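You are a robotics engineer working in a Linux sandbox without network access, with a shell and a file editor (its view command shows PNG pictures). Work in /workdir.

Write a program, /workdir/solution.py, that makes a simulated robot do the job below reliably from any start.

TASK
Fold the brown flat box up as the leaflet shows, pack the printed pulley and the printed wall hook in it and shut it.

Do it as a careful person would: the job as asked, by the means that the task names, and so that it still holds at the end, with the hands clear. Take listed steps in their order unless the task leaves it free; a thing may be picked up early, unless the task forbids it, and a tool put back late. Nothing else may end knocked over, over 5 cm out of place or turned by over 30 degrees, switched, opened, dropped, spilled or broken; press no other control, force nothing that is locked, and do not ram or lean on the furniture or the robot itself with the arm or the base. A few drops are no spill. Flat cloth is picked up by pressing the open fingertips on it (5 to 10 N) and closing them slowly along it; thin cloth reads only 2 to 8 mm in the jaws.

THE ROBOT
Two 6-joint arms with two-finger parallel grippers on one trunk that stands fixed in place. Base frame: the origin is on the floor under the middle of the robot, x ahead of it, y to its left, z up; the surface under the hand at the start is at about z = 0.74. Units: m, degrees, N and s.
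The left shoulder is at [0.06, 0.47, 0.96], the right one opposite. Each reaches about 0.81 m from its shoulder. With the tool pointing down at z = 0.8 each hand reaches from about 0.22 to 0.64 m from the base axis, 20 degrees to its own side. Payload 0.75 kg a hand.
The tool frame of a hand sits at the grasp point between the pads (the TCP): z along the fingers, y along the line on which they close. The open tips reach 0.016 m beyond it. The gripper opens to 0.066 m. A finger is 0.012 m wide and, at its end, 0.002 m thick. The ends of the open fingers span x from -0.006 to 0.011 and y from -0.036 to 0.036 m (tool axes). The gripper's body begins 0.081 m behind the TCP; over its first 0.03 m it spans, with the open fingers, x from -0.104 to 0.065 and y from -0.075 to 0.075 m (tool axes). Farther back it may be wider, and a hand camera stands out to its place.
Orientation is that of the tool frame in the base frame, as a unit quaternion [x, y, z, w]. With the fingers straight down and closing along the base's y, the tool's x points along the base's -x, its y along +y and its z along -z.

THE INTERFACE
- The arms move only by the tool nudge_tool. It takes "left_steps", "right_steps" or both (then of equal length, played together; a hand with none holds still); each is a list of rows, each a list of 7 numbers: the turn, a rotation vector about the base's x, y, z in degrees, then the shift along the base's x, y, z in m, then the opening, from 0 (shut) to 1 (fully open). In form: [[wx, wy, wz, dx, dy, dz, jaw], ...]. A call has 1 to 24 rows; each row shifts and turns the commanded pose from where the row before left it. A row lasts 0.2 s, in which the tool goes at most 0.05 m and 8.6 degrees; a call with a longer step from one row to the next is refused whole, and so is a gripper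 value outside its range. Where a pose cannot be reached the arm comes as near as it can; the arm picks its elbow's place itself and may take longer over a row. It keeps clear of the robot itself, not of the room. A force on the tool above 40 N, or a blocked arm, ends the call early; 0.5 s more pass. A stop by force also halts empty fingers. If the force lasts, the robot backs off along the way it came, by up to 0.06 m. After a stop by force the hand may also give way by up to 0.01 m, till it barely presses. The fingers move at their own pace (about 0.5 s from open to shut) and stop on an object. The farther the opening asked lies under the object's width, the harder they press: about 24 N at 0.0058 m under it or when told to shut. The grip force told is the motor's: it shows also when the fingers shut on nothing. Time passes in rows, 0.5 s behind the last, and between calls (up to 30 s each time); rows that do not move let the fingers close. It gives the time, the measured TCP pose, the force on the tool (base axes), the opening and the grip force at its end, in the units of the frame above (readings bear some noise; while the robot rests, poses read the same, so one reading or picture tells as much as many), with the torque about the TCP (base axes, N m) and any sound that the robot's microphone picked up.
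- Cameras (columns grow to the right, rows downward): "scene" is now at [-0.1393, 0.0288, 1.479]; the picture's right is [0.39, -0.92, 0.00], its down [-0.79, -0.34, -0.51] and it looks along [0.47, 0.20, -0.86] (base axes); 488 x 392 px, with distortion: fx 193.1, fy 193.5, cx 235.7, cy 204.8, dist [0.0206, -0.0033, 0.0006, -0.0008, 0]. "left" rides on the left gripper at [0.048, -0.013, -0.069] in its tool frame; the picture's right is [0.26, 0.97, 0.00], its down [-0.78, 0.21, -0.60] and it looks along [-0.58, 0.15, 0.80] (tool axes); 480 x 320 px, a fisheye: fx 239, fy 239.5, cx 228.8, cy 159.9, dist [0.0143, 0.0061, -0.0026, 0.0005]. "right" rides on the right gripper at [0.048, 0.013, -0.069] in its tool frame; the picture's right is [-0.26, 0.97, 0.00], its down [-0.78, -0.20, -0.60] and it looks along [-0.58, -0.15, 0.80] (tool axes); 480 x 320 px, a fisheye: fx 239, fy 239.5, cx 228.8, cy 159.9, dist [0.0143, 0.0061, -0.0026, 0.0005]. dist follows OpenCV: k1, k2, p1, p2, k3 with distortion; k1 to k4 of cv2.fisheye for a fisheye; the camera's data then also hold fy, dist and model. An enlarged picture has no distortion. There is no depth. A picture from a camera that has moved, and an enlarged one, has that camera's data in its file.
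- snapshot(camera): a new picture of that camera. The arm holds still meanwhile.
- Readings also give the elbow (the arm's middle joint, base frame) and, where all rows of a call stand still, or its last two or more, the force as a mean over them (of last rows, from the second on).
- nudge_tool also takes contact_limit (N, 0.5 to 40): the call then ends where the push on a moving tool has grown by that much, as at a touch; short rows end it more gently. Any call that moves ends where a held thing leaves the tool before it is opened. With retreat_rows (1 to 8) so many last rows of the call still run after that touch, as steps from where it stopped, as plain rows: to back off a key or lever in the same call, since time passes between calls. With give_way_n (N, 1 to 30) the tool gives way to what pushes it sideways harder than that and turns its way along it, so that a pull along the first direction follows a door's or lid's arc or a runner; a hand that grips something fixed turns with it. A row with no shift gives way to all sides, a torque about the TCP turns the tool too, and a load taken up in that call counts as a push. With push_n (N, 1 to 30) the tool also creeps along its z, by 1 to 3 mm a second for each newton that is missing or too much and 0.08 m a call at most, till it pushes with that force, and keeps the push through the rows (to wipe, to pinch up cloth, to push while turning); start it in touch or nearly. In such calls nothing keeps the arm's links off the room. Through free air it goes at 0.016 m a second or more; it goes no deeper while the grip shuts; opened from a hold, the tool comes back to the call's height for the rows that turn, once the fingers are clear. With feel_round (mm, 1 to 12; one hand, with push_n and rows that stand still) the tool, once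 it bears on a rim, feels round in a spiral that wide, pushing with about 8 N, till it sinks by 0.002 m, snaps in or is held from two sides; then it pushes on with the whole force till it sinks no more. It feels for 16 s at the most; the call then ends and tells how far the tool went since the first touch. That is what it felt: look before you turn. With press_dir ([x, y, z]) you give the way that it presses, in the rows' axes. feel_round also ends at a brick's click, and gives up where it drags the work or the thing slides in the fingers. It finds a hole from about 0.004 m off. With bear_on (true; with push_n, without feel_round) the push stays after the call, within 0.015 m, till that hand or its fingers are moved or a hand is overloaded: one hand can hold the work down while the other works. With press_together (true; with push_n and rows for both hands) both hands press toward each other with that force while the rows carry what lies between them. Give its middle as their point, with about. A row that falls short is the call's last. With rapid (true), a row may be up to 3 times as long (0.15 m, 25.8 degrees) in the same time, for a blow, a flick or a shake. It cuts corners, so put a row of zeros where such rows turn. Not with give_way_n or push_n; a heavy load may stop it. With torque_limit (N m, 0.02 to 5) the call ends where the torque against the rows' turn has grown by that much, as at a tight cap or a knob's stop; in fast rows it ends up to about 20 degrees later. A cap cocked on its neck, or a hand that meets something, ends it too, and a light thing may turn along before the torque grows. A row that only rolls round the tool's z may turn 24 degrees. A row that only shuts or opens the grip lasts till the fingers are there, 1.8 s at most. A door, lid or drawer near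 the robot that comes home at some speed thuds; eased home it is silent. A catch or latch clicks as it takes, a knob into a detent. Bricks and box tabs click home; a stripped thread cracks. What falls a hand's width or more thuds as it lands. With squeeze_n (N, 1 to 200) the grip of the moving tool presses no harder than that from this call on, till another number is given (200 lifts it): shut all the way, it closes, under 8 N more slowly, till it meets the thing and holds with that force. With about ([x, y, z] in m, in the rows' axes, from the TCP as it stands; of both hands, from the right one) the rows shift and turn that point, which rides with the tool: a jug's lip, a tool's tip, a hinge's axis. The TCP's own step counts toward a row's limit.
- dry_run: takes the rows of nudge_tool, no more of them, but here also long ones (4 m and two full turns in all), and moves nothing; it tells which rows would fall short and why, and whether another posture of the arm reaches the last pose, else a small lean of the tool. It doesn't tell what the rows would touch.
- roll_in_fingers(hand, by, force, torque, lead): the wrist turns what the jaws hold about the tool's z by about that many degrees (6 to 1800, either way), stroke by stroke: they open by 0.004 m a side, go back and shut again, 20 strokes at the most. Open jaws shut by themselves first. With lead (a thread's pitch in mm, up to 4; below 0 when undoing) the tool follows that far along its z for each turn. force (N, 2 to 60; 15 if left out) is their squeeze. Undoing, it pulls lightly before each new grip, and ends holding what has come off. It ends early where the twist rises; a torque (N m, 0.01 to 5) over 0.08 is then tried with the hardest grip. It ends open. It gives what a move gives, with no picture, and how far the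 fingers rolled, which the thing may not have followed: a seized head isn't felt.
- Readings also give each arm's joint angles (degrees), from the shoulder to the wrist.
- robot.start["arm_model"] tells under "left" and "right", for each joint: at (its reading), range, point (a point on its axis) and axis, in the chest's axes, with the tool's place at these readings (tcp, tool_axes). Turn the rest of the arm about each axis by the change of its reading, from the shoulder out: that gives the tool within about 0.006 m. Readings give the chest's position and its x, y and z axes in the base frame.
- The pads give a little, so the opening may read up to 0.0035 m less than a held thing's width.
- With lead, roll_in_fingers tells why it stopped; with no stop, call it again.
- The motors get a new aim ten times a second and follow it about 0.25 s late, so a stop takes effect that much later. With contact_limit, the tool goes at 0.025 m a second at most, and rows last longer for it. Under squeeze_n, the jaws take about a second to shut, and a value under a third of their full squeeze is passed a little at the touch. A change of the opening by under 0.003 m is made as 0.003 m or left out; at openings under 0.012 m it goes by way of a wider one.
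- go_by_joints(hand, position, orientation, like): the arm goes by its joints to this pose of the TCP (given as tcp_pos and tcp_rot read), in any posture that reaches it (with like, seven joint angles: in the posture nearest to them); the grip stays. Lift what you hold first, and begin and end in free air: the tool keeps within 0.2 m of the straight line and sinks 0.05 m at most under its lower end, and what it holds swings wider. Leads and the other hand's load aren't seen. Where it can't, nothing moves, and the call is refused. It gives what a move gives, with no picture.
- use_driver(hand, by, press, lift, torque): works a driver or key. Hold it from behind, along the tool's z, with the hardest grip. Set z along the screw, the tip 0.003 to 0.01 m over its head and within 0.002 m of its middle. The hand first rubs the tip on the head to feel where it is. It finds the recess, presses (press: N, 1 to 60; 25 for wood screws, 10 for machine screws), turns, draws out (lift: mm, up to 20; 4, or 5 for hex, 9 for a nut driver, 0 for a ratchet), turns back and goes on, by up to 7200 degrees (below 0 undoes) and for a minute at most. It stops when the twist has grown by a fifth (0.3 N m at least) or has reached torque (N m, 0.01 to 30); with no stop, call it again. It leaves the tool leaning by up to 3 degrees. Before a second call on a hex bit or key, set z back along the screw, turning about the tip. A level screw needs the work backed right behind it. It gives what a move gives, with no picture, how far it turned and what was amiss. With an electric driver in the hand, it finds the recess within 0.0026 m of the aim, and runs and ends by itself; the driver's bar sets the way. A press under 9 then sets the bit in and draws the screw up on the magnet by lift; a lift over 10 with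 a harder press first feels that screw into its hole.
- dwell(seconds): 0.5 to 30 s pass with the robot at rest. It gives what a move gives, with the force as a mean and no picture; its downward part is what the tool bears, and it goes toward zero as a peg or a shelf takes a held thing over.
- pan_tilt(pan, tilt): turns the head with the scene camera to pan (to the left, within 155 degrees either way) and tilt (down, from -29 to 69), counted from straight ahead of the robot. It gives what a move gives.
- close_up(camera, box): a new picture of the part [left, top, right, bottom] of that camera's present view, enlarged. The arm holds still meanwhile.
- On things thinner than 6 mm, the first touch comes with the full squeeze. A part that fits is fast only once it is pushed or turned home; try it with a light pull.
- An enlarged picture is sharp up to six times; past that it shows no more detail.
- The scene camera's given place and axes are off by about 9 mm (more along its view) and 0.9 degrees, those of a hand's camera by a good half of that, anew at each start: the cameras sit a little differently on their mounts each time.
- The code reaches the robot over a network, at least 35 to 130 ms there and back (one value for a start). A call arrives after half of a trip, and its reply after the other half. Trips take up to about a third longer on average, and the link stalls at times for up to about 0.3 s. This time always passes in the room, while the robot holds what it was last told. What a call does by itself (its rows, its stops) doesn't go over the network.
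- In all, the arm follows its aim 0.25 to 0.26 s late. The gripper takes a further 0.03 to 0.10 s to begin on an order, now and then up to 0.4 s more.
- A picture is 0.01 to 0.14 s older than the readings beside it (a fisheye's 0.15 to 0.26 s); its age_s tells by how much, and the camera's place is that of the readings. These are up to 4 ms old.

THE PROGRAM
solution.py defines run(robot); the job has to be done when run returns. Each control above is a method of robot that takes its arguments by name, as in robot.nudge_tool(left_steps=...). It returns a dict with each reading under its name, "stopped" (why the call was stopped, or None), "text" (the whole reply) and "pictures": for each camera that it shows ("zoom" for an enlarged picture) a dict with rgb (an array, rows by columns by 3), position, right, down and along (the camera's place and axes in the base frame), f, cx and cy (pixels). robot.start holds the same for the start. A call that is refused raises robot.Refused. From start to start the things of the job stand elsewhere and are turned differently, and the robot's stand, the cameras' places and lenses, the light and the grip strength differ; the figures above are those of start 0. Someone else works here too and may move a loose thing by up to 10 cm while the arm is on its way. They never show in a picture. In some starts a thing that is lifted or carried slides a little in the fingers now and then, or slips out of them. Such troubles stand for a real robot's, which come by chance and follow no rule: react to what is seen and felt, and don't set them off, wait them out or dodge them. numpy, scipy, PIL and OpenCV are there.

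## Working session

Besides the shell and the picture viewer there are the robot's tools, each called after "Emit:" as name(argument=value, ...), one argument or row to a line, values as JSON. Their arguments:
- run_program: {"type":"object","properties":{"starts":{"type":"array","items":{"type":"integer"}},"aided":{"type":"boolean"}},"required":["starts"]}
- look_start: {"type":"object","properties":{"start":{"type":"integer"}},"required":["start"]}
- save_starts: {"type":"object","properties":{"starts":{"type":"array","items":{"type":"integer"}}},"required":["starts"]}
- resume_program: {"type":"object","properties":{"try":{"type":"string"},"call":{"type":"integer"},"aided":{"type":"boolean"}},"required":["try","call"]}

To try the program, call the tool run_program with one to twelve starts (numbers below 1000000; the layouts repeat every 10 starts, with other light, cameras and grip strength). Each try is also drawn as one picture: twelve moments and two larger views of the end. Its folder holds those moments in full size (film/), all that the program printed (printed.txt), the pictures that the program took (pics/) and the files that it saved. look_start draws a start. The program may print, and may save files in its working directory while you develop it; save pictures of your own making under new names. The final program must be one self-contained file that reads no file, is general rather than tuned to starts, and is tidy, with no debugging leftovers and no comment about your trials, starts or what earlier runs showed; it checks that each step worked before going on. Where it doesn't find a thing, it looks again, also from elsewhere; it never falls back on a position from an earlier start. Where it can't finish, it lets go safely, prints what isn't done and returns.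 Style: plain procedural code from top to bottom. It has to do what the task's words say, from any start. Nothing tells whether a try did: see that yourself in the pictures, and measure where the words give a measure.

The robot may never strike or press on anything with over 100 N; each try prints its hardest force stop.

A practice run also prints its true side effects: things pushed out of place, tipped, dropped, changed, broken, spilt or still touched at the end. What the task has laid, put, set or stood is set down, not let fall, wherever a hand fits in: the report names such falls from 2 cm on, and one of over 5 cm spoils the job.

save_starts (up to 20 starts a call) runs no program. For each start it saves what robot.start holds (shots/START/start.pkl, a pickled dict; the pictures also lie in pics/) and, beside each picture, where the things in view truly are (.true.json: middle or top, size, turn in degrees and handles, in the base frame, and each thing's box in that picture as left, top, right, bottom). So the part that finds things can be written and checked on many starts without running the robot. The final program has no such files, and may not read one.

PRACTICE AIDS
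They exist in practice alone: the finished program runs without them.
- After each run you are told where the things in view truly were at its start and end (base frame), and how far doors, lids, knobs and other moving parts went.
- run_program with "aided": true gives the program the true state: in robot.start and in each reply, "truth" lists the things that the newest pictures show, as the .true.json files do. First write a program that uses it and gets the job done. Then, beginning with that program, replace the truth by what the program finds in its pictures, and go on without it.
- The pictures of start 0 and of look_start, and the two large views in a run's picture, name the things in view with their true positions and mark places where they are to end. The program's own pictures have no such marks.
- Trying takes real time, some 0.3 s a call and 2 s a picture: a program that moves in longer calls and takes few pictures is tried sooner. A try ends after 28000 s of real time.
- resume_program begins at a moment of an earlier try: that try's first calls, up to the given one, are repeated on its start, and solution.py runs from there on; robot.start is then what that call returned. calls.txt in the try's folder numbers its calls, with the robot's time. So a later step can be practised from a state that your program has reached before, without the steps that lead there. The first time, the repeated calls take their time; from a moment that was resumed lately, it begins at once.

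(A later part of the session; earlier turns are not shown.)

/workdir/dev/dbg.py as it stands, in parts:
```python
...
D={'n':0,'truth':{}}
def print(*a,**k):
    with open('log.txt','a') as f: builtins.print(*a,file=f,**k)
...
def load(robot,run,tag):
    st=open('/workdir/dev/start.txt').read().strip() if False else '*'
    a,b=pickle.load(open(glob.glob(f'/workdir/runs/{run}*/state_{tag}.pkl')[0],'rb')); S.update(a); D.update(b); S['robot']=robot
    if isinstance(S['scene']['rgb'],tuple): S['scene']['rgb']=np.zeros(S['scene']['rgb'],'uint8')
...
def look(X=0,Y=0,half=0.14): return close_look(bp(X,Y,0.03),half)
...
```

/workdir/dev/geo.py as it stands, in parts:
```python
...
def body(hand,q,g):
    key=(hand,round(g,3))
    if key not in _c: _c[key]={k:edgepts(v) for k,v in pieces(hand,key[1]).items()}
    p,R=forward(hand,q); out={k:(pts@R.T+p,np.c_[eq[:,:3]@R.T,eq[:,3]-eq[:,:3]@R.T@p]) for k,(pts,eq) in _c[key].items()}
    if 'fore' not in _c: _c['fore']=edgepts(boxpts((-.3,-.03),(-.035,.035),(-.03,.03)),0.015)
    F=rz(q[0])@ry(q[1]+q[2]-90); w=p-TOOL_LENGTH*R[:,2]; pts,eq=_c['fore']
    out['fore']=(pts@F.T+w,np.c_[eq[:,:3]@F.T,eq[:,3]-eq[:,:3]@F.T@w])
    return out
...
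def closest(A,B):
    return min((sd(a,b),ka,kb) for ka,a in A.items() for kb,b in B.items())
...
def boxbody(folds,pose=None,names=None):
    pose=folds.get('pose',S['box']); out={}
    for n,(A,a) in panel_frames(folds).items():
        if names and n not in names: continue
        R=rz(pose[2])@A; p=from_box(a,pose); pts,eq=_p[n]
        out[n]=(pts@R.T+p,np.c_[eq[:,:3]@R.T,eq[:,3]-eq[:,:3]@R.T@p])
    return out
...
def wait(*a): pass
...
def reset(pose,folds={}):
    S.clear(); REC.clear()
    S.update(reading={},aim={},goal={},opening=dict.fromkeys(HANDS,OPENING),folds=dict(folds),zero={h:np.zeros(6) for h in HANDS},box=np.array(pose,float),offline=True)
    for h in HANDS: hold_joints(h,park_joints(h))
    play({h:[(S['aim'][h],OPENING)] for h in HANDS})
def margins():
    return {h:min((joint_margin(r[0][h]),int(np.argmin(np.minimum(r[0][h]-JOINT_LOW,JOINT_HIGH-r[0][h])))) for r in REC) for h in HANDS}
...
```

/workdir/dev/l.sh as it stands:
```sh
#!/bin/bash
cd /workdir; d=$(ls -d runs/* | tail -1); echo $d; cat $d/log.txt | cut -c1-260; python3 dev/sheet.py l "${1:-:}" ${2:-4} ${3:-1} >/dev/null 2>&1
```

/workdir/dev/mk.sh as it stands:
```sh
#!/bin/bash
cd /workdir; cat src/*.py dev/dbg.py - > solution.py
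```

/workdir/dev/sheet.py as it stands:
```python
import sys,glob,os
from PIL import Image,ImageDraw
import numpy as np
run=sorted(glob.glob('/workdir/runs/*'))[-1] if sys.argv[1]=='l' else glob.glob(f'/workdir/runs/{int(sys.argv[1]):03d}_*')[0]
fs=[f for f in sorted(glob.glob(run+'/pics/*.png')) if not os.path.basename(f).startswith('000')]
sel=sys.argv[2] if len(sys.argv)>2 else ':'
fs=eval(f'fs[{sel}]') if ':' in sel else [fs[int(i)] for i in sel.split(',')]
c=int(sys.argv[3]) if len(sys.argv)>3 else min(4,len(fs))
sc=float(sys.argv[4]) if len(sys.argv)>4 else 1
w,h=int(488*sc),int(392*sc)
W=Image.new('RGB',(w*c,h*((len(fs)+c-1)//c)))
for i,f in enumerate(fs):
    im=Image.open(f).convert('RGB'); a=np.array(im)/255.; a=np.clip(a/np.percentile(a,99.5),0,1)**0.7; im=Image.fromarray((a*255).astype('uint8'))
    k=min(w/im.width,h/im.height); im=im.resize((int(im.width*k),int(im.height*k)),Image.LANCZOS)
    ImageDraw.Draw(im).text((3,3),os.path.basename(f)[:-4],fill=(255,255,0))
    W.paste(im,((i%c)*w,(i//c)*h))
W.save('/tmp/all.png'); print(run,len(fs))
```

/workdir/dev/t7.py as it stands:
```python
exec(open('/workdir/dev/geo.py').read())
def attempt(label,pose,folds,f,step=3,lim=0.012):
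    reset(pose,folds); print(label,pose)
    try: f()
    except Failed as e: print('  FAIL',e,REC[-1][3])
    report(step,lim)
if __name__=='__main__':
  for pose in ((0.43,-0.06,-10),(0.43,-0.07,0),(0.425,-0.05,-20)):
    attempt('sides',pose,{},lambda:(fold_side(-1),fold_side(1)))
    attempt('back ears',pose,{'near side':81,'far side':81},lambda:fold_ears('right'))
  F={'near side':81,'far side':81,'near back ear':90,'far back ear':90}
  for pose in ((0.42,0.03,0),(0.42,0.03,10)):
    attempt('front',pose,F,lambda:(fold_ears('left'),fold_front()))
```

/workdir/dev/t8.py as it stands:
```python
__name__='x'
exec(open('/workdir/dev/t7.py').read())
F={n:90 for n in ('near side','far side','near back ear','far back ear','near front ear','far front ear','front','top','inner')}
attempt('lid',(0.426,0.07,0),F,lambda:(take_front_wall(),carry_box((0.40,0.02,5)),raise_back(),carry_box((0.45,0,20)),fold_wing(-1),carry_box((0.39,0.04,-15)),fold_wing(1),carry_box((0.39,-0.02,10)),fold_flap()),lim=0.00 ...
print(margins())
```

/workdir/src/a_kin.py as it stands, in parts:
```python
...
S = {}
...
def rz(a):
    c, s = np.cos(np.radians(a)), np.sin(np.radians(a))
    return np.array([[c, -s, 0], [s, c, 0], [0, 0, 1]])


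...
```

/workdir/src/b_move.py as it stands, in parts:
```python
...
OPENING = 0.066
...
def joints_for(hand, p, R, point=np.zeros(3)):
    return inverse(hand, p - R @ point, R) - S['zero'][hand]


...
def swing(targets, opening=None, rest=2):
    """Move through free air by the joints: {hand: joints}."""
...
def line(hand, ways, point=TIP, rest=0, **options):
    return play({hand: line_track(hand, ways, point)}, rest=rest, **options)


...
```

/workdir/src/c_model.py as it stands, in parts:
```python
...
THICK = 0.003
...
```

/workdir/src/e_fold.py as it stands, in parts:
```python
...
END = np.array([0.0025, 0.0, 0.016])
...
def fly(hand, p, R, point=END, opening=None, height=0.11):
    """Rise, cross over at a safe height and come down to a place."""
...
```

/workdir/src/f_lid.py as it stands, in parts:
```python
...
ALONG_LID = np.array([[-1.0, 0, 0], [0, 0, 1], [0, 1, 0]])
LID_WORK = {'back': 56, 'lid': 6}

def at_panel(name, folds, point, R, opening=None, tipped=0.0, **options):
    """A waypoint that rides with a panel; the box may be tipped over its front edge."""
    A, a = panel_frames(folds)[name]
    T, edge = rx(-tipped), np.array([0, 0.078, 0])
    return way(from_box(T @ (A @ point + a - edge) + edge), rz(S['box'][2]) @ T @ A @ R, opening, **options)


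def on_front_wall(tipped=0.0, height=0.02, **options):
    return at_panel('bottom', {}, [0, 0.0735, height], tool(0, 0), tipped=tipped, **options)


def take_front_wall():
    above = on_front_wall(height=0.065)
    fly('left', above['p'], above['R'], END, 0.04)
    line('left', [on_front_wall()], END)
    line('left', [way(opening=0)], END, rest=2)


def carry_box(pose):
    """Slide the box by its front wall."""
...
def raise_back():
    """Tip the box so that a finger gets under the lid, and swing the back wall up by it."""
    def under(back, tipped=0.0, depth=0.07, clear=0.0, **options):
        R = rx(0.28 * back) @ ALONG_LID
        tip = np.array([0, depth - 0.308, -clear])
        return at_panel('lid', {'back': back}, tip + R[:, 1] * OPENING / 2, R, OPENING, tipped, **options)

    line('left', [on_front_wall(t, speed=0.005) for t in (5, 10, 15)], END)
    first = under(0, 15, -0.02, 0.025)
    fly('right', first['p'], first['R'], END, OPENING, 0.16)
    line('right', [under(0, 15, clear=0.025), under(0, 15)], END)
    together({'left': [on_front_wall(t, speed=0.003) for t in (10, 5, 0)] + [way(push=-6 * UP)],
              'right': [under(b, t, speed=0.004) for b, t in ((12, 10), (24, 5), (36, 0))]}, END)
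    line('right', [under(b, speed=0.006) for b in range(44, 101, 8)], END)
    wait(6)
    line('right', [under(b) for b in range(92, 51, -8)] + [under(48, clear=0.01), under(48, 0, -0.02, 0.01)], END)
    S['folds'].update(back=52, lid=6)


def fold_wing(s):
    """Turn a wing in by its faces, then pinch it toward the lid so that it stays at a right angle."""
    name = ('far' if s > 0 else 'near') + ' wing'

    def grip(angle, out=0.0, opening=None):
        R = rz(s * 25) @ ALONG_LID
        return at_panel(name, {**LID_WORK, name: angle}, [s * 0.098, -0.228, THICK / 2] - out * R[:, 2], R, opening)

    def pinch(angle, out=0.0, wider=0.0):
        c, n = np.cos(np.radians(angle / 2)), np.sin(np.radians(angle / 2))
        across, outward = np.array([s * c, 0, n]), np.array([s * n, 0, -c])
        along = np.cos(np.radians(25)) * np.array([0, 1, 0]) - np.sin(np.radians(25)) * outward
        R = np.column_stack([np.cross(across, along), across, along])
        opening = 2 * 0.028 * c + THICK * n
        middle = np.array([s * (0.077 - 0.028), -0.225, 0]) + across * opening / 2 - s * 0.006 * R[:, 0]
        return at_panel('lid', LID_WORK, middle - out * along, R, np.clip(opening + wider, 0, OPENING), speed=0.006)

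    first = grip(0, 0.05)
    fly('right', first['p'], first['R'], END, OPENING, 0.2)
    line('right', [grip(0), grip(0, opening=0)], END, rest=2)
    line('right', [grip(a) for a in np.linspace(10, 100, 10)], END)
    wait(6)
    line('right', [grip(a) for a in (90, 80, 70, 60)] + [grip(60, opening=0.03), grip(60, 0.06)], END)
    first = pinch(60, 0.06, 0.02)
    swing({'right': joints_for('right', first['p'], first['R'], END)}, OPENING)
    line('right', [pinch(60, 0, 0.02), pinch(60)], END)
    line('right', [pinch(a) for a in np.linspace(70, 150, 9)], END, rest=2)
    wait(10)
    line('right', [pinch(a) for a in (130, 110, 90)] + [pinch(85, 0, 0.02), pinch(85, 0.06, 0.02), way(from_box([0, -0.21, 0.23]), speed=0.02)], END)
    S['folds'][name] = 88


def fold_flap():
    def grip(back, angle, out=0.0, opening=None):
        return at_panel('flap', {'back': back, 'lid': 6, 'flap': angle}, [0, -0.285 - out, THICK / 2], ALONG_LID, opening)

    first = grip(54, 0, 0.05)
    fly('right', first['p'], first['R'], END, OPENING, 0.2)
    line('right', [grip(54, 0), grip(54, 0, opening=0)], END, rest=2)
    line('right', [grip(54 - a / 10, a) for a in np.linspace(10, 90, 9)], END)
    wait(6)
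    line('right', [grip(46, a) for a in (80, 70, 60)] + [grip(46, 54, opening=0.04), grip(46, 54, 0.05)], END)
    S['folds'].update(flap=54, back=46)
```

Emit:
resume_program(
  try="039_start6",
  call=269,
  aided=true,
)

```text
start 6: the program ran to its end; ended at 570 s after 19 calls; force stops 0; side effects: print box front is still touched; print box inner is still touched; picture: runs/041_start6/film.png
truly, at the start (base frame, m): brown flat box middle [0.434, 0.014, 0.741], turned 170.0 degrees; printed pulley middle [0.653, 0.134, 0.749], turned 99.0 degrees; brown flat box inside top [0.434, 0.012, 0.743], turned 170.0 degrees; printed wall hook middle [0.566, -0.216, 0.749], turned -100.0 degrees; brown flat box lid middle [0.4, -0.18, 0.741], turned to 0.0 degrees (shut 90.0, open 0.0); brown flat box lid flap middle [0.384, -0.269, 0.741], turned to 0.0 degrees (shut 90.0, open 0.0); brown flat box right lid wing middle [0.306, -0.166, 0.741], turned to 0.0 degrees (shut 90.0, open 0.0); planet gear middle [0.385, 0.695, 0.752], turned 101.0 degrees; brown flat box left lid wing middle [0.494, -0.199, 0.741], turned to 0.0 degrees (shut 90.0, open 0.0); brown flat box back wall middle [0.417, -0.086, 0.741], turned to -0.0 degrees (shut 90.0, open 0.0); planet gear middle [0.41, 0.772, 0.752], turned 112.0 degrees; brown flat box right back ear middle [0.313, -0.067, 0.741], turned to 0.0 degrees (shut 90.0, open 0.0); brown flat box left back ear middle [0.521, -0.103, 0.741], turned to 0.0 degrees (shut 90.0, open 0.0); sun gear middle [0.385, 0.535, 0.769], turned -83.0 degrees; brown flat box right side middle [0.33, 0.032, 0.741], turned to -0.0 degrees (shut 90.0, open 0.0); ring gear middle [0.56, 0.715, 0.748], turned -90.0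 degrees
truly, at the end (base frame, m): brown flat box middle [0.405, 0.021, 0.742], turned -175.0 degrees; printed pulley middle [0.653, 0.134, 0.749], turned 99.0 degrees; brown flat box inside top [0.405, 0.02, 0.743], turned -175.0 degrees; printed wall hook middle [0.566, -0.216, 0.749], turned -100.0 degrees; brown flat box inner wall middle [0.398, 0.091, 0.767], turned to 97.1 degrees (shut 90.0, open 0.0); brown flat box front wall middle [0.398, 0.098, 0.766], turned to 89.6 degrees (shut 90.0, open 0.0); brown flat box wall top middle [0.398, 0.094, 0.79], turned to 83.5 degrees (shut 90.0, open 0.0); brown flat box right front ear middle [0.346, 0.089, 0.766], turned to 89.6 degrees (shut 90.0, open 0.0); brown flat box lid flap middle [0.427, -0.209, 0.885], turned to 0.4 degrees (shut 90.0, open 0.0); brown flat box left side middle [0.486, 0.029, 0.766], turned to 89.6 degrees (shut 90.0, open 0.0); brown flat box right side middle [0.324, 0.014, 0.766], turned to 89.5 degrees (shut 90.0, open 0.0); brown flat box lid middle [0.421, -0.142, 0.823], turned to 0.3 degrees (shut 90.0, open 0.0); brown flat box left back ear middle [0.467, -0.048, 0.766], turned to 85.9 degrees (shut 90.0, open 0.0); brown flat box right back ear middle [0.358, -0.059, 0.766], turned to 85.8 degrees (shut 90.0, open 0.0); brown flat box back wall middle [0.414, -0.073, 0.758], turned to 42.5 degrees (shut 90.0, open 0.0); brown flat box left lid wing middle [0.516, -0.135, 0.825], turned to 0.3 degrees (shut 90.0, open 0.0)
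truly, parts that move: brown flat box lid turns from 90 (shut) to 0 (open) degrees: 0 at the start, -0.3 to 12.9 on the way, 0.3 at the end; brown flat box lid flap turns from 90 (shut) to 0 (open) degrees: 0 at the start, 0 to 0.4 on the way, 0.4 at the end; brown flat box right lid wing turns from 90 (shut) to 0 (open) degrees: 0 at the start, 0 to 0.7 on the way, 0.7 at the end; brown flat box left lid wing turns from 90 (shut) to 0 (open) degrees: 0 at the start, 0 to 0.3 on the way, 0.3 at the end; brown flat box back wall turns from 90 (shut) to 0 (open) degrees: -0 at the start, -1.3 to 90.5 on the way, 42.5 at the end; brown flat box right back ear turns from 90 (shut) to 0 (open) degrees: 0 at the start, 0 to 90 on the way, 85.8 at the end; brown flat box left back ear turns from 90 (shut) to 0 (open) degrees: 0 at the start, 0 to 90 on the way, 85.9 at the end; brown flat box right side turns from 90 (shut) to 0 (open) degrees: -0 at the start, -0 to 90.6 on the way, 89.5 at the end
```

```bash
cd /workdir; dev/l.sh : 3 0.9
```

```text
runs/041_start6
272 take_front_wall:3 l [0 72 21] e [0 -2 1] F [2 -2 5] g40/0 box [3 1 1] -0/0 bN=82.6 bF=84.1 B=0.0 L=-0.0
273 take_front_wall:4 l [0 72 19] e [0 -2 -1] F [-5 6 6] g8/21 box [4 -0 1] -0/0 bN=82.5 bF=83.9 I=97 B=0.0 L=-0.0
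274 carry_box:6 l [2 73 21] e [2 -0 1] F [-11 14 3] g8/22 box [6 0 2] 0/0 bN=82.5 bF=83.9 B=0.3 L=-0.0
275 raise_back:7 l [1 79 20] e [1 -0 -1] F [11 -12 -7] g8/22 box [4 3 20] 0/14 bN=82.5 bF=83.9 B=-1.3 L=-0.3
279 raise_back:10 r [2 -217 114] e [2 2 1] F [14 -0 -11] g66/0 box [5 4 21] 0/14 bN=82.5 bF=83.9 B=1.2 L=0.7
283 raise_back:13 r [2 -19 173] e [2 -1 2] F [-18 -19 -5] g66/0 box [5 1 4] 0/2 bN=90.0 bF=90.0 B=90.5 L=11.0
287 raise_back:15 r [2 -233 209] e [2 2 1] F [-3 2 -10] g66/0 box [5 1 2] 0/0 bN=85.8 bF=85.9 B=42.5 L=0.3
```

View /tmp/all.png

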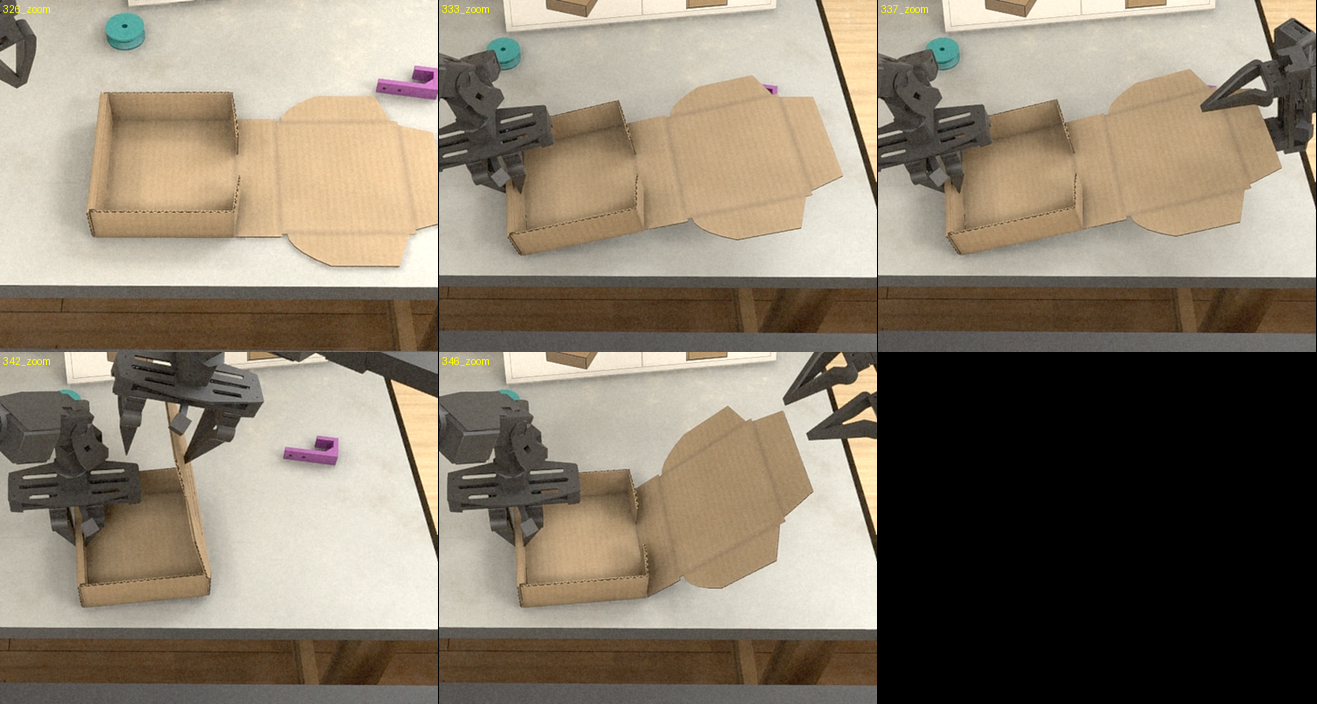

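```bash
cd /workdir; python3 - <<'EOF'
s=open('src/f_lid.py').read()
s=s.replace("LID_WORK = {'back': 56, 'lid': 6}","LID_WORK = {'back': 60}")
a=s.index('def fold_wing'); b=s.index('def fold_flap')
s=s[:a]+'''def fold_wing(s):
    """Turn a wing in by its faces, then pinch it toward the lid so that it stays at a right angle."""
    name = ('far' if s > 0 else 'near') + ' wing'

    def grip(angle, out=0.0, opening=None, back=60):
        R = rz(s * 25) @ ALONG_LID
        return at_panel(name, {'back': back, name: angle}, [s * 0.098, -0.228, THICK / 2] - out * R[:, 2], R, opening)

    def pinch(angle, out=0.0, wider=0.0, back=60):
        c, n = np.cos(np.radians(angle / 2)), np.sin(np.radians(angle / 2))
        across, outward = np.array([s * c, 0, n]), np.array([s * n, 0, -c])
        along = np.cos(np.radians(25)) * np.array([0, 1, 0]) - np.sin(np.radians(25)) * outward
        R = np.column_stack([np.cross(across, along), across, along])
        opening = 2 * 0.028 * c + THICK * n
        middle = np.array([s * (0.077 - 0.028), -0.225, 0]) + across * opening / 2 - s * 0.006 * R[:, 0]
        return dict(at_panel('lid', {'back': 60}, middle, R, np.clip(opening + wider, 0, OPENING), speed=0.006),
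                    p=at_panel('lid', {'back': back}, middle - out * along, R)['p'])

    first = grip(0, 0.05, back=46)
    fly('right', first['p'], first['R'], END, OPENING, 0.2)
    line('right', [grip(0, back=46), grip(0, opening=0, back=52), grip(0)], END, rest=2)
    line('right', [grip(a) for a in np.linspace(10, 100, 10)], END)
    wait(8)
    line('right', [grip(a, back=b) for a, b in ((90, 57), (80, 54), (70, 51), (60, 48))]
         + [grip(60, 0, 0.03, 48), grip(60, 0.09, back=48)], END)
    first = pinch(60, 0.09, 0.02, 42)
    swing({'right': joints_for('right', first['p'], first['R'], END)}, OPENING)
    line('right', [pinch(60, 0, 0.02, 42), pinch(60, 0, 0.02), pinch(60)], END)
    line('right', [pinch(a) for a in np.linspace(70, 130, 7)], END, rest=2)
    line('right', [pinch(140)], END, rest=2)
    line('right', [pinch(150)], END, rest=2)
    line('right', [pinch(150, 0, -0.008)], END, rest=2)
    wait(10)
    line('right', [pinch(a) for a in (130, 110, 90)] + [pinch(85, 0, 0.02), pinch(85, 0, 0.02, 44), pinch(85, 0.1, 0.02, 44)], END)
    S['folds'][name] = 88


'''+s[b:]
s=s.replace("S['folds'].update(back=52, lid=6)","S['folds'].update(back=44)")
open('src/f_lid.py','w').write(s)
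EOF
python3 dev/t8.py | grep -v 'lfing -[57] fing-1 [a-z]* [0-9]*$'
```

```text
lid (0.426, 0.07, 0)
  l carry_box:6 rfing -4 fing-1 flap 474
  r fold_wing:27 lfing -5 fing-1 inner 222 | rbox -1 rail flap 243
  r fold_wing:28 lfing -5 fing-1 inner 246 | rbox -1 rail flap 420
  r fold_wing:33 lfing -5 fing-1 inner 267 | rbox 2 rail flap 273
rows 537
{'left': (np.float64(17.47673645455565), 1), 'right': (np.float64(13.767064630764509), 4)}
```

```bash
cd /workdir; dev/mk.sh <<'EOF'
def run(robot):
    load(robot,'041_start6',287); D['n']+=1
    S['folds'].update(back=44)
    try:
        D['film']=['fold_wing']; D['ang']='B L wN'; D['at']=(0,-0.12,0.2)
        carry_box((0.45,0,20)); fold_wing(-1)
    except Failed as e: print('FAILED',e); look()
EOF
tail -3 runs/041_start6/calls.txt | cut -c1-150
```

```text
286 568.3 s nudge_tool
287 570.3 s nudge_tool
288 570.3 s close_up
```

Emit:
resume_program(
  try="041_start6",
  call=288,
  aided=true,
)

```text
start 6: the program ran to its end; ended at 635 s after 26 calls; force stops 0; side effects: print box front is still touched; print box inner is still touched; picture: runs/042_start6/film.png
truly, at the start (base frame, m): brown flat box middle [0.434, 0.014, 0.741], turned 170.0 degrees; printed pulley middle [0.653, 0.134, 0.749], turned 99.0 degrees; brown flat box inside top [0.434, 0.012, 0.743], turned 170.0 degrees; printed wall hook middle [0.566, -0.216, 0.749], turned -100.0 degrees; brown flat box lid middle [0.4, -0.18, 0.741], turned to 0.0 degrees (shut 90.0, open 0.0); brown flat box lid flap middle [0.384, -0.269, 0.741], turned to 0.0 degrees (shut 90.0, open 0.0); brown flat box right lid wing middle [0.306, -0.166, 0.741], turned to 0.0 degrees (shut 90.0, open 0.0); planet gear middle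 [0.385, 0.695, 0.752], turned 101.0 degrees; brown flat box left lid wing middle [0.494, -0.199, 0.741], turned to 0.0 degrees (shut 90.0, open 0.0); brown flat box back wall middle [0.417, -0.086, 0.741], turned to -0.0 degrees (shut 90.0, open 0.0); planet gear middle [0.41, 0.772, 0.752], turned 112.0 degrees; brown flat box right back ear middle [0.313, -0.067, 0.741], turned to 0.0 degrees (shut 90.0, open 0.0); brown flat box left back ear middle [0.521, -0.103, 0.741], turned to 0.0 degrees (shut 90.0, open 0.0); sun gear middle [0.385, 0.535, 0.769], turned -83.0 degrees; brown flat box right side middle [0.33, 0.032, 0.741], turned to -0.0 degrees (shut 90.0, open 0.0); ring gear middle [0.56, 0.715, 0.748], turned -90.0 degrees
truly, at the end (base frame, m): brown flat box middle [0.461, 0.002, 0.741], turned -158.0 degrees; printed pulley middle [0.653, 0.134, 0.749], turned 99.0 degrees; brown flat box inside top [0.462, 0.0, 0.743], turned -158.0 degrees; printed wall hook middle [0.566, -0.216, 0.749], turned -100.0 degrees; brown flat box inner wall middle [0.435, 0.067, 0.767], turned to 97.3 degrees (shut 90.0, open 0.0); brown flat box front wall middle [0.432, 0.073, 0.766], turned to 89.6 degrees (shut 90.0, open 0.0); brown flat box wall top middle [0.433, 0.07, 0.79], turned to 83.2 degrees (shut 90.0, open 0.0); brown flat box right front ear middle [0.385, 0.05, 0.766], turned to 89.6 degrees (shut 90.0, open 0.0); brown flat box left side middle [0.537, 0.033, 0.766], turned to 89.5 degrees (shut 90.0, open 0.0); brown flat box right side middle [0.385, -0.029, 0.766], turned to 89.4 degrees (shut 90.0, open 0.0); brown flat box lid flap middle [0.547, -0.211, 0.886], turned to 0.4 degrees (shut 90.0, open 0.0); brown flat box right lid wing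 middle [0.439, -0.175, 0.836], turned to 56.8 degrees (shut 90.0, open 0.0); brown flat box left back ear middle [0.54, -0.047, 0.766], turned to 85.8 degrees (shut 90.0, open 0.0); brown flat box right back ear middle [0.438, -0.088, 0.766], turned to 85.7 degrees (shut 90.0, open 0.0); brown flat box back wall middle [0.496, -0.085, 0.758], turned to 42.9 degrees (shut 90.0, open 0.0); brown flat box lid middle [0.523, -0.15, 0.823], turned to 0.4 degrees (shut 90.0, open 0.0)
truly, parts that move: brown flat box lid turns from 90 (shut) to 0 (open) degrees: 0 at the start, -1 to 12.9 on the way, 0.4 at the end; brown flat box lid flap turns from 90 (shut) to 0 (open) degrees: 0 at the start, 0 to 0.4 on the way, 0.4 at the end; brown flat box right lid wing turns from 90 (shut) to 0 (open) degrees: 0 at the start, 0 to 98.1 on the way, 56.8 at the end; brown flat box left lid wing turns from 90 (shut) to 0 (open) degrees: 0 at the start, 0 to 0.3 on the way, 0.3 at the end; brown flat box back wall turns from 90 (shut) to 0 (open) degrees: -0 at the start, -1.3 to 90.5 on the way, 42.9 at the end; brown flat box right back ear turns from 90 (shut) to 0 (open) degrees: 0 at the start, 0 to 90 on the way, 85.7 at the end; brown flat box left back ear turns from 90 (shut) to 0 (open) degrees: 0 at the start, 0 to 90 on the way, 85.8 at the end; brown flat box right side turns from 90 (shut) to 0 (open) degrees: -0 at the start, -0 to 90.6 on the way, 89.4 at the end
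```

```bash
cd /workdir; dev/l.sh 1: 4 0.8
```

```text
runs/042_start6
289 carry_box:6 l [1 72 20] e [1 -1 0] F [-9 21 3] g8/22 box [6 -2 2] 0/0 bN=86 bF=86 B=42.1 L=0.2 wN=0.7
292 fold_wing:20 r [-96 -152 133] e [2 0 1] F [0 -2 -9] g2/22 box [6 -2 3] 0/0 bN=88 bF=88 B=60.8 L=0.1 wN=0.4
294 fold_wing:21 r [-73 -134 143] e [1 1 0] F [-19 -6 -1] g2/22 box [6 -2 2] 0/0 B=60.1 L=0.1 wN=97.2
297 fold_wing:23 r [-105 -193 209] e [1 1 1] F [-0 1 -9] g30/0 box [7 -2 2] 0/0 bN=86 bF=86 B=42.4 L=-1.0 wN=56.8
301 fold_wing:27 r [-72 -142 131] e [2 2 0] F [3 -1 -8] g50/0 box [7 -2 2] 0/0 bN=87 bF=87 B=60.1 L=1.7 wN=56.7
303 fold_wing:28 r [-60 -140 131] e [-0 2 -1] F [12 -0 -6] g25/0 box [15 -1 2] 5/0 B=67.9 L=2.3 wN=61.4
305 fold_wing:29 r [-58 -143 131] e [-0 1 -0] F [12 -1 -7] g22/0 box [15 -1 2] 4/0 B=69.5 L=2.6 wN=57.1
307 fold_wing:30 r [-56 -143 131] e [0 2 1] F [9 -2 -6] g17/0 box [15 -1 2] 4/0 B=68.9 L=2.7 wN=56.9
309 fold_wing:31 r [-57 -144 131] e [-1 1 0] F [3 -1 -6] g8/0 box [15 -1 2] 4/0 B=67.2 L=2.7 wN=56.9
313 fold_wing:33 r [-97 -260 148] e [0 2 -1] F [6 -0 -8] g63/0 box [11 -2 1] 2/0 bN=86 bF=86 B=42.9 L=0.4 wN=56.8
```

View /tmp/all.png

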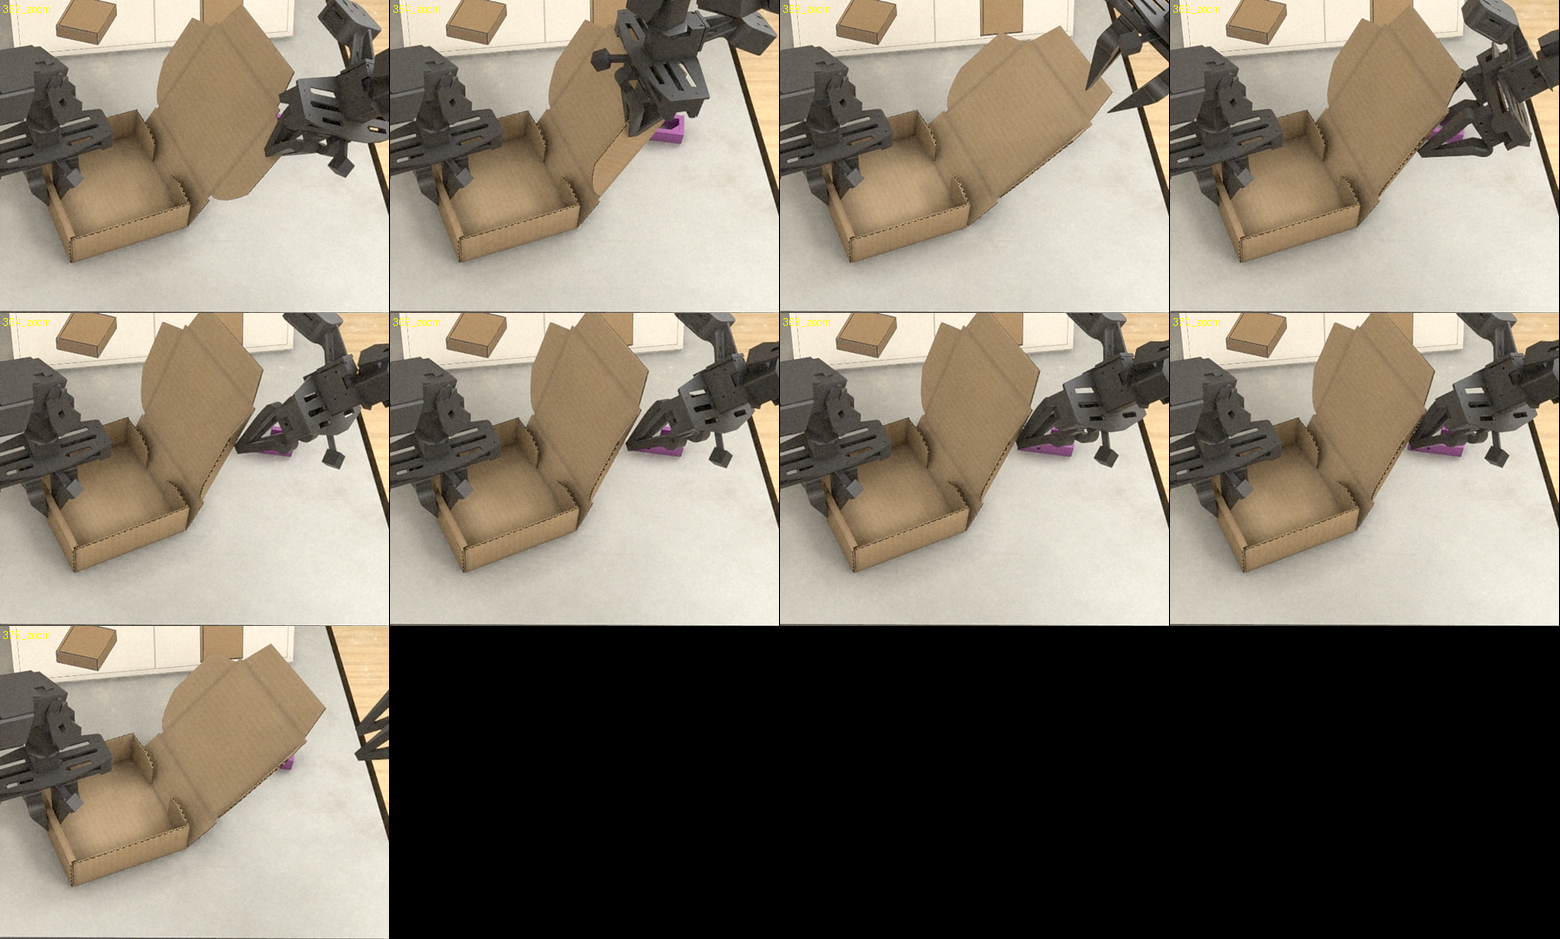

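```bash
cd /workdir; cat > /tmp/t.py <<'EOF'
__name__='x'
exec(open('/workdir/dev/t7.py').read())
F={n:90 for n in ('near side','far side','near back ear','far back ear','near front ear','far front ear','front','top','inner')}
reset((0.4,0,0),F)
def grip(s,angle,back,lean,flip=0,out=0):
    name = ('far' if s > 0 else 'near') + ' wing'
    R = rz(s * lean) @ ALONG_LID@rz(flip)
    return at_panel(name, {'back':back, name: angle}, [s * 0.099, -0.231, THICK / 2]-out*R[:,2], R)
def marg(q): return min((q-np.array([-170,-100,30,-170,20,-165])).min(),(np.array([170,62,160,170,118,165])-q).min())
for s in (-1,1):
  for flip in (0,180):
    for lean in (30,35,40,45,50):
        S['box']=np.array([0.40,0,0]); o=[]
        for a in (120,135,145):
            w=grip(s,a,55,lean,flip); q=joints_for('right',w['p'],w['R'],END)
            c=closest(body('right',q,0.003),boxbody({**F,'back':55},names=('lid','flap'))); o.append('%d:%.0f %s'%(a,c[0]*1000,c[1]))
        res=[]
        for x in (0.38,0.41,0.44,0.47):
         for y in (-0.03,0.01,0.05,0.09):
          for yaw in (-30,-15,0,15,30):
            S['box']=np.array([x,y,yaw]); l=marg(joints_for('left',on_front_wall()['p'],on_front_wall()['R'],END))
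            for b1 in (45,60):
              Q=np.array([joints_for('right',w['p'],w['R'],END) for w in [grip(s,0,46,lean,flip,0.05)]+[grip(s,a,46+(b1-46)*min(a/50,1),lean,flip) for a in (0,25,50,75,100,125,145)]])
              if np.abs(np.diff(Q,axis=0)).max()<120: res.append((round(min(l,*map(marg,Q))),x,y,yaw,b1))
        print(s,flip,lean,o,sorted(res)[::-1][:3])
EOF
python3 /tmp/t.py
```

```text
-1 0 30 ['120:8 fing+1', '135:-2 rail', '145:-9 rail'] [(15, 0.38, -0.03, 30, 45), (12, 0.41, -0.03, 30, 45), (12, 0.38, 0.01, 30, 45)]
-1 0 35 ['120:10 fing+1', '135:-2 rail', '145:-11 rail'] [(10, 0.41, -0.03, 30, 45), (10, 0.38, -0.03, 30, 45), (6, 0.38, 0.01, 30, 45)]
-1 0 40 ['120:12 fing+1', '135:-1 rail', '145:-11 rail'] [(4, 0.41, -0.03, 30, 45), (4, 0.38, -0.03, 30, 45), (0, 0.38, 0.01, 30, 45)]
-1 0 45 ['120:12 fing+1', '135:-1 rail', '145:-11 rail'] [(0, 0.38, -0.03, 30, 45), (-2, 0.41, -0.03, 30, 45), (-13, 0.38, 0.09, -30, 45)]
-1 0 50 ['120:13 fing+1', '135:0 rail', '145:-10 rail'] [(-13, 0.38, 0.09, -30, 45), (-15, 0.41, 0.09, -30, 45), (-19, 0.47, 0.09, 30, 45)]
-1 180 30 ['120:9 fing-1', '135:-2 rail', '145:-7 rail'] [(22, 0.38, 0.09, -30, 60), (19, 0.41, 0.09, -30, 60), (19, 0.41, 0.09, -30, 45)]
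-1 180 35 ['120:10 fing-1', '135:-2 rail', '145:-11 rail'] [(22, 0.38, 0.09, -15, 60), (22, 0.38, 0.09, -30, 45), (21, 0.38, 0.05, -15, 60)]
-1 180 40 ['120:12 rail', '135:-1 rail', '145:-11 rail'] [(25, 0.38, 0.09, -15, 45), (22, 0.41, 0.09, -15, 45), (22, 0.38, 0.09, -30, 45)]
-1 180 45 ['120:12 fing-1', '135:0 rail', '145:-11 rail'] [(25, 0.38, 0.09, -15, 45), (22, 0.41, 0.09, -15, 45), (22, 0.38, 0.09, -30, 45)]
-1 180 50 ['120:12 fing-1', '135:-0 rail', '145:-11 rail'] [(25, 0.38, 0.09, -15, 45), (22, 0.41, 0.09, -15, 45), (22, 0.38, 0.09, -30, 45)]
1 0 30 ['120:8 fing+1', '135:-2 rail', '145:-7 rail'] [(22, 0.38, 0.09, -30, 60), (19, 0.41, 0.09, -30, 60), (19, 0.38, 0.05, -15, 60)]
1 0 35 ['120:10 fing+1', '135:-2 rail', '145:-11 rail'] [(22, 0.38, 0.09, -30, 45), (21, 0.38, 0.09, -30, 60), (19, 0.41, 0.09, -30, 45)]
1 0 40 ['120:11 fing+1', '135:-1 rail', '145:-11 rail'] [(22, 0.38, 0.09, -30, 45), (19, 0.41, 0.09, -30, 45), (18, 0.38, 0.05, -30, 60)]
1 0 45 ['120:12 fing+1', '135:0 rail', '145:-11 rail'] [(22, 0.38, 0.09, -30, 45), (19, 0.41, 0.09, -30, 45), (18, 0.38, 0.05, -30, 60)]
1 0 50 ['120:12 fing+1', '135:-0 rail', '145:-11 rail'] [(22, 0.38, 0.09, -30, 45), (19, 0.41, 0.09, -30, 45), (18, 0.38, 0.05, -30, 45)]
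1 180 30 ['120:7 fing-1', '135:-2 rail', '145:-9 rail'] [(-5, 0.38, -0.03, -15, 60), (-8, 0.41, 0.01, -30, 45), (-8, 0.41, -0.03, -15, 60)]
1 180 35 ['120:10 fing-1', '135:-2 rail', '145:-11 rail'] [(-6, 0.38, -0.03, -15, 60), (-6, 0.38, -0.03, -15, 45), (-10, 0.41, 0.01, -30, 45)]
1 180 40 ['120:11 fing-1', '135:-1 rail', '145:-11 rail'] [(-8, 0.38, -0.03, -15, 60), (-8, 0.38, -0.03, -15, 45), (-11, 0.44, 0.01, -30, 45)]
1 180 45 ['120:12 fing-1', '135:-1 rail', '145:-11 rail'] [(-9, 0.38, -0.03, -15, 60), (-9, 0.38, -0.03, -15, 45), (-12, 0.44, 0.01, -30, 45)]
1 180 50 ['120:12 fing-1', '135:0 rail', '145:-10 rail'] [(-11, 0.38, -0.03, -15, 60), (-11, 0.38, -0.03, -15, 45), (-12, 0.41, 0.01, -30, 45)]
```

```bash
cd /workdir; python3 - <<'EOF'
s=open('/tmp/t.py').read()
s=s.replace("for flip in (0,180):","for flip in ((180,) if s<0 else (0,)):").replace("(30,35,40,45,50)","(55,60,65,70,80)").replace("s * 0.099, -0.231","s * 0.099, -0.225").replace("(-30,-15,0,15,30)","(-45,-30,-15,0,15)").replace("(0.38,0.41,0.44,0.47)","(0.37,0.39,0.41,0.44)").replace("(-0.03,0.01,0.05,0.09)","(0.01,0.05,0.09,0.12)")
open('/tmp/t.py','w').write(s)
EOF
python3 /tmp/t.py
```

```text
-1 180 55 ['120:13 fing-1', '135:2 rail', '145:-9 rail'] [(23, 0.37, 0.09, -15, 45), (22, 0.37, 0.05, -15, 45), (21, 0.39, 0.09, -15, 45)]
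-1 180 60 ['120:13 fing-1', '135:6 rail', '145:-2 rail'] [(22, 0.37, 0.05, -15, 45), (20, 0.39, 0.05, -15, 45), (20, 0.37, 0.09, -15, 45)]
-1 180 65 ['120:14 fing-1', '135:10 fing-1', '145:-2 rail'] [(21, 0.37, 0.05, -15, 45), (18, 0.39, 0.05, -15, 45), (17, 0.39, 0.05, -30, 45)]
-1 180 70 ['120:14 fing-1', '135:10 fing-1', '145:-1 rail'] [(17, 0.37, 0.05, -15, 45), (17, 0.37, 0.01, -15, 45), (15, 0.39, 0.01, -15, 45)]
-1 180 80 ['120:15 fing-1', '135:11 fing-1', '145:-1 rail'] [(9, 0.39, 0.01, -30, 45), (9, 0.37, 0.01, -15, 45), (8, 0.41, 0.01, -30, 45)]
1 0 55 ['120:13 fing+1', '135:2 rail', '145:-8 rail'] [(21, 0.37, 0.09, -45, 45), (20, 0.37, 0.09, -30, 45), (19, 0.37, 0.05, -30, 45)]
1 0 60 ['120:13 fing+1', '135:6 rail', '145:-4 rail'] [(19, 0.37, 0.05, -30, 45), (18, 0.37, 0.09, -45, 45), (17, 0.39, 0.09, -45, 45)]
1 0 65 ['120:14 fing+1', '135:10 fing+1', '145:-4 rail'] [(16, 0.37, 0.05, -45, 45), (14, 0.37, 0.09, -45, 45), (14, 0.37, 0.05, -30, 45)]
1 0 70 ['120:14 fing+1', '135:10 fing+1', '145:-3 rail'] [(16, 0.37, 0.05, -45, 45), (13, 0.39, 0.05, -45, 45), (11, 0.37, 0.01, -30, 45)]
1 0 80 ['120:15 fing+1', '135:11 fing+1', '145:-1 rail'] [(10, 0.37, 0.01, -45, 45), (7, 0.39, 0.01, -45, 45), (6, 0.37, 0.05, -45, 45)]
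```

```bash
cd /workdir; python3 - <<'EOF'
s=open('src/f_lid.py').read()
s=s.replace("LID_WORK = {'back': 60}\n","")
a=s.index('def fold_wing'); b=s.index('def fold_flap')
s=s[:a]+'''def fold_wing(s):
    """Turn a wing in by its faces, so far that it springs back to about a right angle."""
    name = ('far' if s > 0 else 'near') + ' wing'
    R = rz(s * 60) @ ALONG_LID @ rz(90 - 90 * s)

    def grip(angle, out=0.0, opening=None):
        return at_panel(name, {**S['folds'], name: angle}, [s * 0.097, -0.222, THICK / 2] - out * R[:, 2], R, opening)

    start = S['folds'].get(name, 0)
    first = grip(start, 0.04)
    fly('right', first['p'], first['R'], END, OPENING, 0.22)
    line('right', [grip(start), grip(start, opening=0)], END, rest=2)
    line('right', [grip(a) for a in np.linspace(start + 10, 135, 12)], END)
    line('right', [grip(141)], END, rest=1)
    line('right', [grip(147)], END, rest=1)
    wait(10)
    line('right', [grip(147)], END)
    line('right', [grip(a) for a in (135, 120, 105, 90)] + [grip(86, 0, 0.03), grip(86, 0.04)], END)
    S['folds'][name] = 86


'''+s[b:]
open('src/f_lid.py','w').write(s)
EOF
cat > dev/t8.py <<'EOF'
__name__='x'
exec(open('/workdir/dev/t7.py').read())
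F={n:90 for n in ('near side','far side','near back ear','far back ear','near front ear','far front ear','front','top','inner')}
attempt('lid',(0.426,0.07,0),F,lambda:(take_front_wall(),carry_box((0.40,0.02,5)),raise_back(),carry_box((0.38,0.05,-25)),fold_wing(-1),fold_wing(1),carry_box((0.39,-0.02,10)),fold_flap()),lim=0.008)
print(margins())
EOF
python3 dev/t8.py | grep -v 'lfing -[57] fing-1 [a-z]* [0-9]*$';  dev/mk.sh <<'EOF'
def run(robot):
    load(robot,'042_start6',313); D['n']+=1
    S['folds'].update({'back':45,'near wing':57})
    try:
        D['film']=['fold_wing']; D['ang']='B L wN wF P'; D['at']=(0,-0.12,0.2)
        carry_box((0.38,0.05,-25)); fold_wing(-1); fold_wing(1)
    except Failed as e: print('FAILED',e); look()
EOF
```

```text
lid (0.426, 0.07, 0)
  r fold_wing:11 lfing -5 fing-1 inner 174 | rplat -16 brack plat 180
  r fold_wing:12 lfing -5 fing-1 inner 183 | rbox 5 rail flap 279 | rplat -6 brack plat 183
  r fold_wing:13 lfing -5 fing-1 inner 207 | rbox -1 rail flap 207
  r fold_wing:17 lfing -5 fing-1 inner 210 | rbox -1 rail flap 210
  r fold_wing:16 lfing -5 fing-1 inner 282 | rbox -8 rail flap 282
rows 362
{'left': (np.float64(20.998252124554902), 1), 'right': (np.float64(13.767064630764537), 4)}
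```

Emit:
resume_program(
  try="042_start6",
  call=314,
  aided=true,
)

```text
start 6: the program ran to its end; ended at 701 s after 33 calls; force stops 0; side effects: print box front is still touched; print box inner is still touched; picture: runs/043_start6/film.png
truly, at the start (base frame, m): brown flat box middle [0.434, 0.014, 0.741], turned 170.0 degrees; printed pulley middle [0.653, 0.134, 0.749], turned 99.0 degrees; brown flat box inside top [0.434, 0.012, 0.743], turned 170.0 degrees; printed wall hook middle [0.566, -0.216, 0.749], turned -100.0 degrees; brown flat box lid middle [0.4, -0.18, 0.741], turned to 0.0 degrees (shut 90.0, open 0.0); brown flat box lid flap middle [0.384, -0.269, 0.741], turned to 0.0 degrees (shut 90.0, open 0.0); brown flat box right lid wing middle [0.306, -0.166, 0.741], turned to 0.0 degrees (shut 90.0, open 0.0); planet gear middle [0.385, 0.695, 0.752], turned 101.0 degrees; brown flat box left lid wing middle [0.494, -0.199, 0.741], turned to 0.0 degrees (shut 90.0, open 0.0); brown flat box back wall middle [0.417, -0.086, 0.741], turned to -0.0 degrees (shut 90.0, open 0.0); planet gear middle [0.41, 0.772, 0.752], turned 112.0 degrees; brown flat box right back ear middle [0.313, -0.067, 0.741], turned to 0.0 degrees (shut 90.0, open 0.0); brown flat box left back ear middle [0.521, -0.103, 0.741], turned to 0.0 degrees (shut 90.0, open 0.0); sun gear middle [0.385, 0.535, 0.769], turned -83.0 degrees; brown flat box right side middle [0.33, 0.032, 0.741], turned to -0.0 degrees (shut 90.0, open 0.0); ring gear middle [0.56, 0.715, 0.748], turned -90.0 degrees
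truly, at the end (base frame, m): brown flat box middle [0.388, 0.05, 0.747], turned 156.0 degrees; printed pulley middle [0.653, 0.134, 0.749], turned 99.0 degrees; brown flat box inside top [0.388, 0.048, 0.749], turned 156.0 degrees; printed wall hook middle [0.566, -0.216, 0.749], turned -100.0 degrees; brown flat box inner wall middle [0.416, 0.114, 0.774], turned to 98.4 degrees (shut 90.0, open 0.0); brown flat box front wall middle [0.419, 0.12, 0.773], turned to 89.6 degrees (shut 90.0, open 0.0); brown flat box wall top middle [0.416, 0.117, 0.797], turned to 82.1 degrees (shut 90.0, open 0.0); brown flat box left front ear middle [0.465, 0.095, 0.776], turned to 89.6 degrees (shut 90.0, open 0.0); brown flat box right front ear middle [0.369, 0.138, 0.77], turned to 89.6 degrees (shut 90.0, open 0.0); brown flat box left lid wing middle [0.389, -0.126, 0.843], turned to 83.4 degrees (shut 90.0, open 0.0); brown flat box left side middle [0.461, 0.016, 0.776], turned to 89.3 degrees (shut 90.0, open 0.0); brown flat box right side middle [0.313, 0.084, 0.767], turned to 89.3 degrees (shut 90.0, open 0.0); brown flat box lid middle [0.314, -0.102, 0.822], turned to -0.2 degrees (shut 90.0, open 0.0); brown flat box lid flap middle [0.282, -0.165, 0.88], turned to -1.4 degrees (shut 90.0, open 0.0); brown flat box left back ear middle [0.406, -0.041, 0.774], turned to 85.4 degrees (shut 90.0, open 0.0); brown flat box right back ear middle [0.306, 0.004, 0.767], turned to 85.3 degrees (shut 90.0, open 0.0)
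truly, parts that move: brown flat box lid turns from 90 (shut) to 0 (open) degrees: 0 at the start, -1 to 2.7 on the way, -0.2 at the end; brown flat box lid flap turns from 90 (shut) to 0 (open) degrees: 0 at the start, -5 to 0.4 on the way, -1.4 at the end; brown flat box right lid wing turns from 90 (shut) to 0 (open) degrees: 0 at the start, 0 to 143.3 on the way, 85.3 at the end; brown flat box left lid wing turns from 90 (shut) to 0 (open) degrees: 0 at the start, 0 to 140.1 on the way, 83.4 at the end; brown flat box back wall turns from 90 (shut) to 0 (open) degrees: -0 at the start, -0 to 69.5 on the way, 40.8 at the end; brown flat box right back ear turns from 90 (shut) to 0 (open) degrees: 0 at the start, 0 to 88.1 on the way, 85.3 at the end; brown flat box left back ear turns from 90 (shut) to 0 (open) degrees: 0 at the start, 0 to 88.1 on the way, 85.4 at the end; brown flat box right side turns from 90 (shut) to 0 (open) degrees: -0 at the start, -0 to 89.5 on the way, 89.3 at the end
```

```bash
cd /workdir; dev/l.sh 1: 4 0.8
```

```text
runs/043_start6
315 carry_box:6 l [2 74 19] e [2 0 -1] F [17 -6 -6] g9/22 box [7 2 2] 1/0 bN=86 bF=86 B=42.0 L=0.4 wN=56.8 wF=0.3 P=0.4
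319 fold_wing:11 r [-87 -167 113] e [1 1 -3] F [-3 6 4] g2/22 box [5 3 2] 1/1 B=41.8 L=0.3 wN=56.5 wF=0.3 P=0.4
321 fold_wing:12 r [-63 -168 113] e [0 2 -1] F [4 15 -2] g2/21 box [2 1 4] -2/0 B=39.7 L=1.4 wN=131.3 wF=0.3 P=0.4
323 fold_wing:13 r [-61 -169 113] e [0 1 -1] F [3 7 4] g2/22 box [2 1 4] -2/1 B=39.7 L=1.1 wN=137.4 wF=0.3 P=0.4
325 fold_wing:14 r [-60 -171 111] e [-0 1 -1] F [2 5 4] g2/22 box [1 0 4] -2/1 B=39.9 L=0.9 wN=143.3 wF=0.3 P=0.4
328 fold_wing:16 r [-61 -171 109] e [-0 0 -3] F [-2 -0 4] g2/22 box [2 1 5] -2/1 B=39.4 L=2.1 wN=143.3 wF=0.3 P=0.4
330 fold_wing:17 r [-80 -155 156] e [1 0 -1] F [1 -5 -8] g30/0 box [5 2 5] 0/1 B=40.1 L=-0.1 wN=85.4 wF=0.3 P=0.4
335 fold_wing:11 r [97 -179 103] e [-0 1 -1] F [12 10 -2] g2/22 box [5 3 6] 0/1 B=43.6 L=1.1 wN=85.4 wF=0.1 P=0.4
337 fold_wing:12 r [66 -170 113] e [3 -0 -1] F [2 19 -5] g2/21 box [5 2 7] -1/1 B=45.0 L=0.3 wN=85.4 wF=133.3 P=0.4
339 fold_wing:13 r [65 -171 113] e [3 -0 -0] F [2 19 -5] g2/22 box [5 3 7] 0/2 B=44.8 L=0.1 wN=85.4 wF=138.7 P=-0.5
341 fold_wing:14 r [66 -174 113] e [6 -2 1] F [2 15 -4] g2/22 box [9 3 8] 1/4 B=41.2 L=0.1 wN=85.4 wF=139.3 P=-5.0
344 fold_wing:16 r [66 -174 114] e [5 -2 2] F [2 7 -6] g2/22 box [9 3 8] 1/5 B=41.7 L=-0.8 wN=85.3 wF=140.1 P=-4.8
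346 fold_wing:17 r [81 -154 156] e [0 1 -1] F [-8 -23 -3] g30/0 box [7 3 7] 1/3 B=40.8 L=-0.2 wN=85.3 wF=83.4 P=-1.4
```

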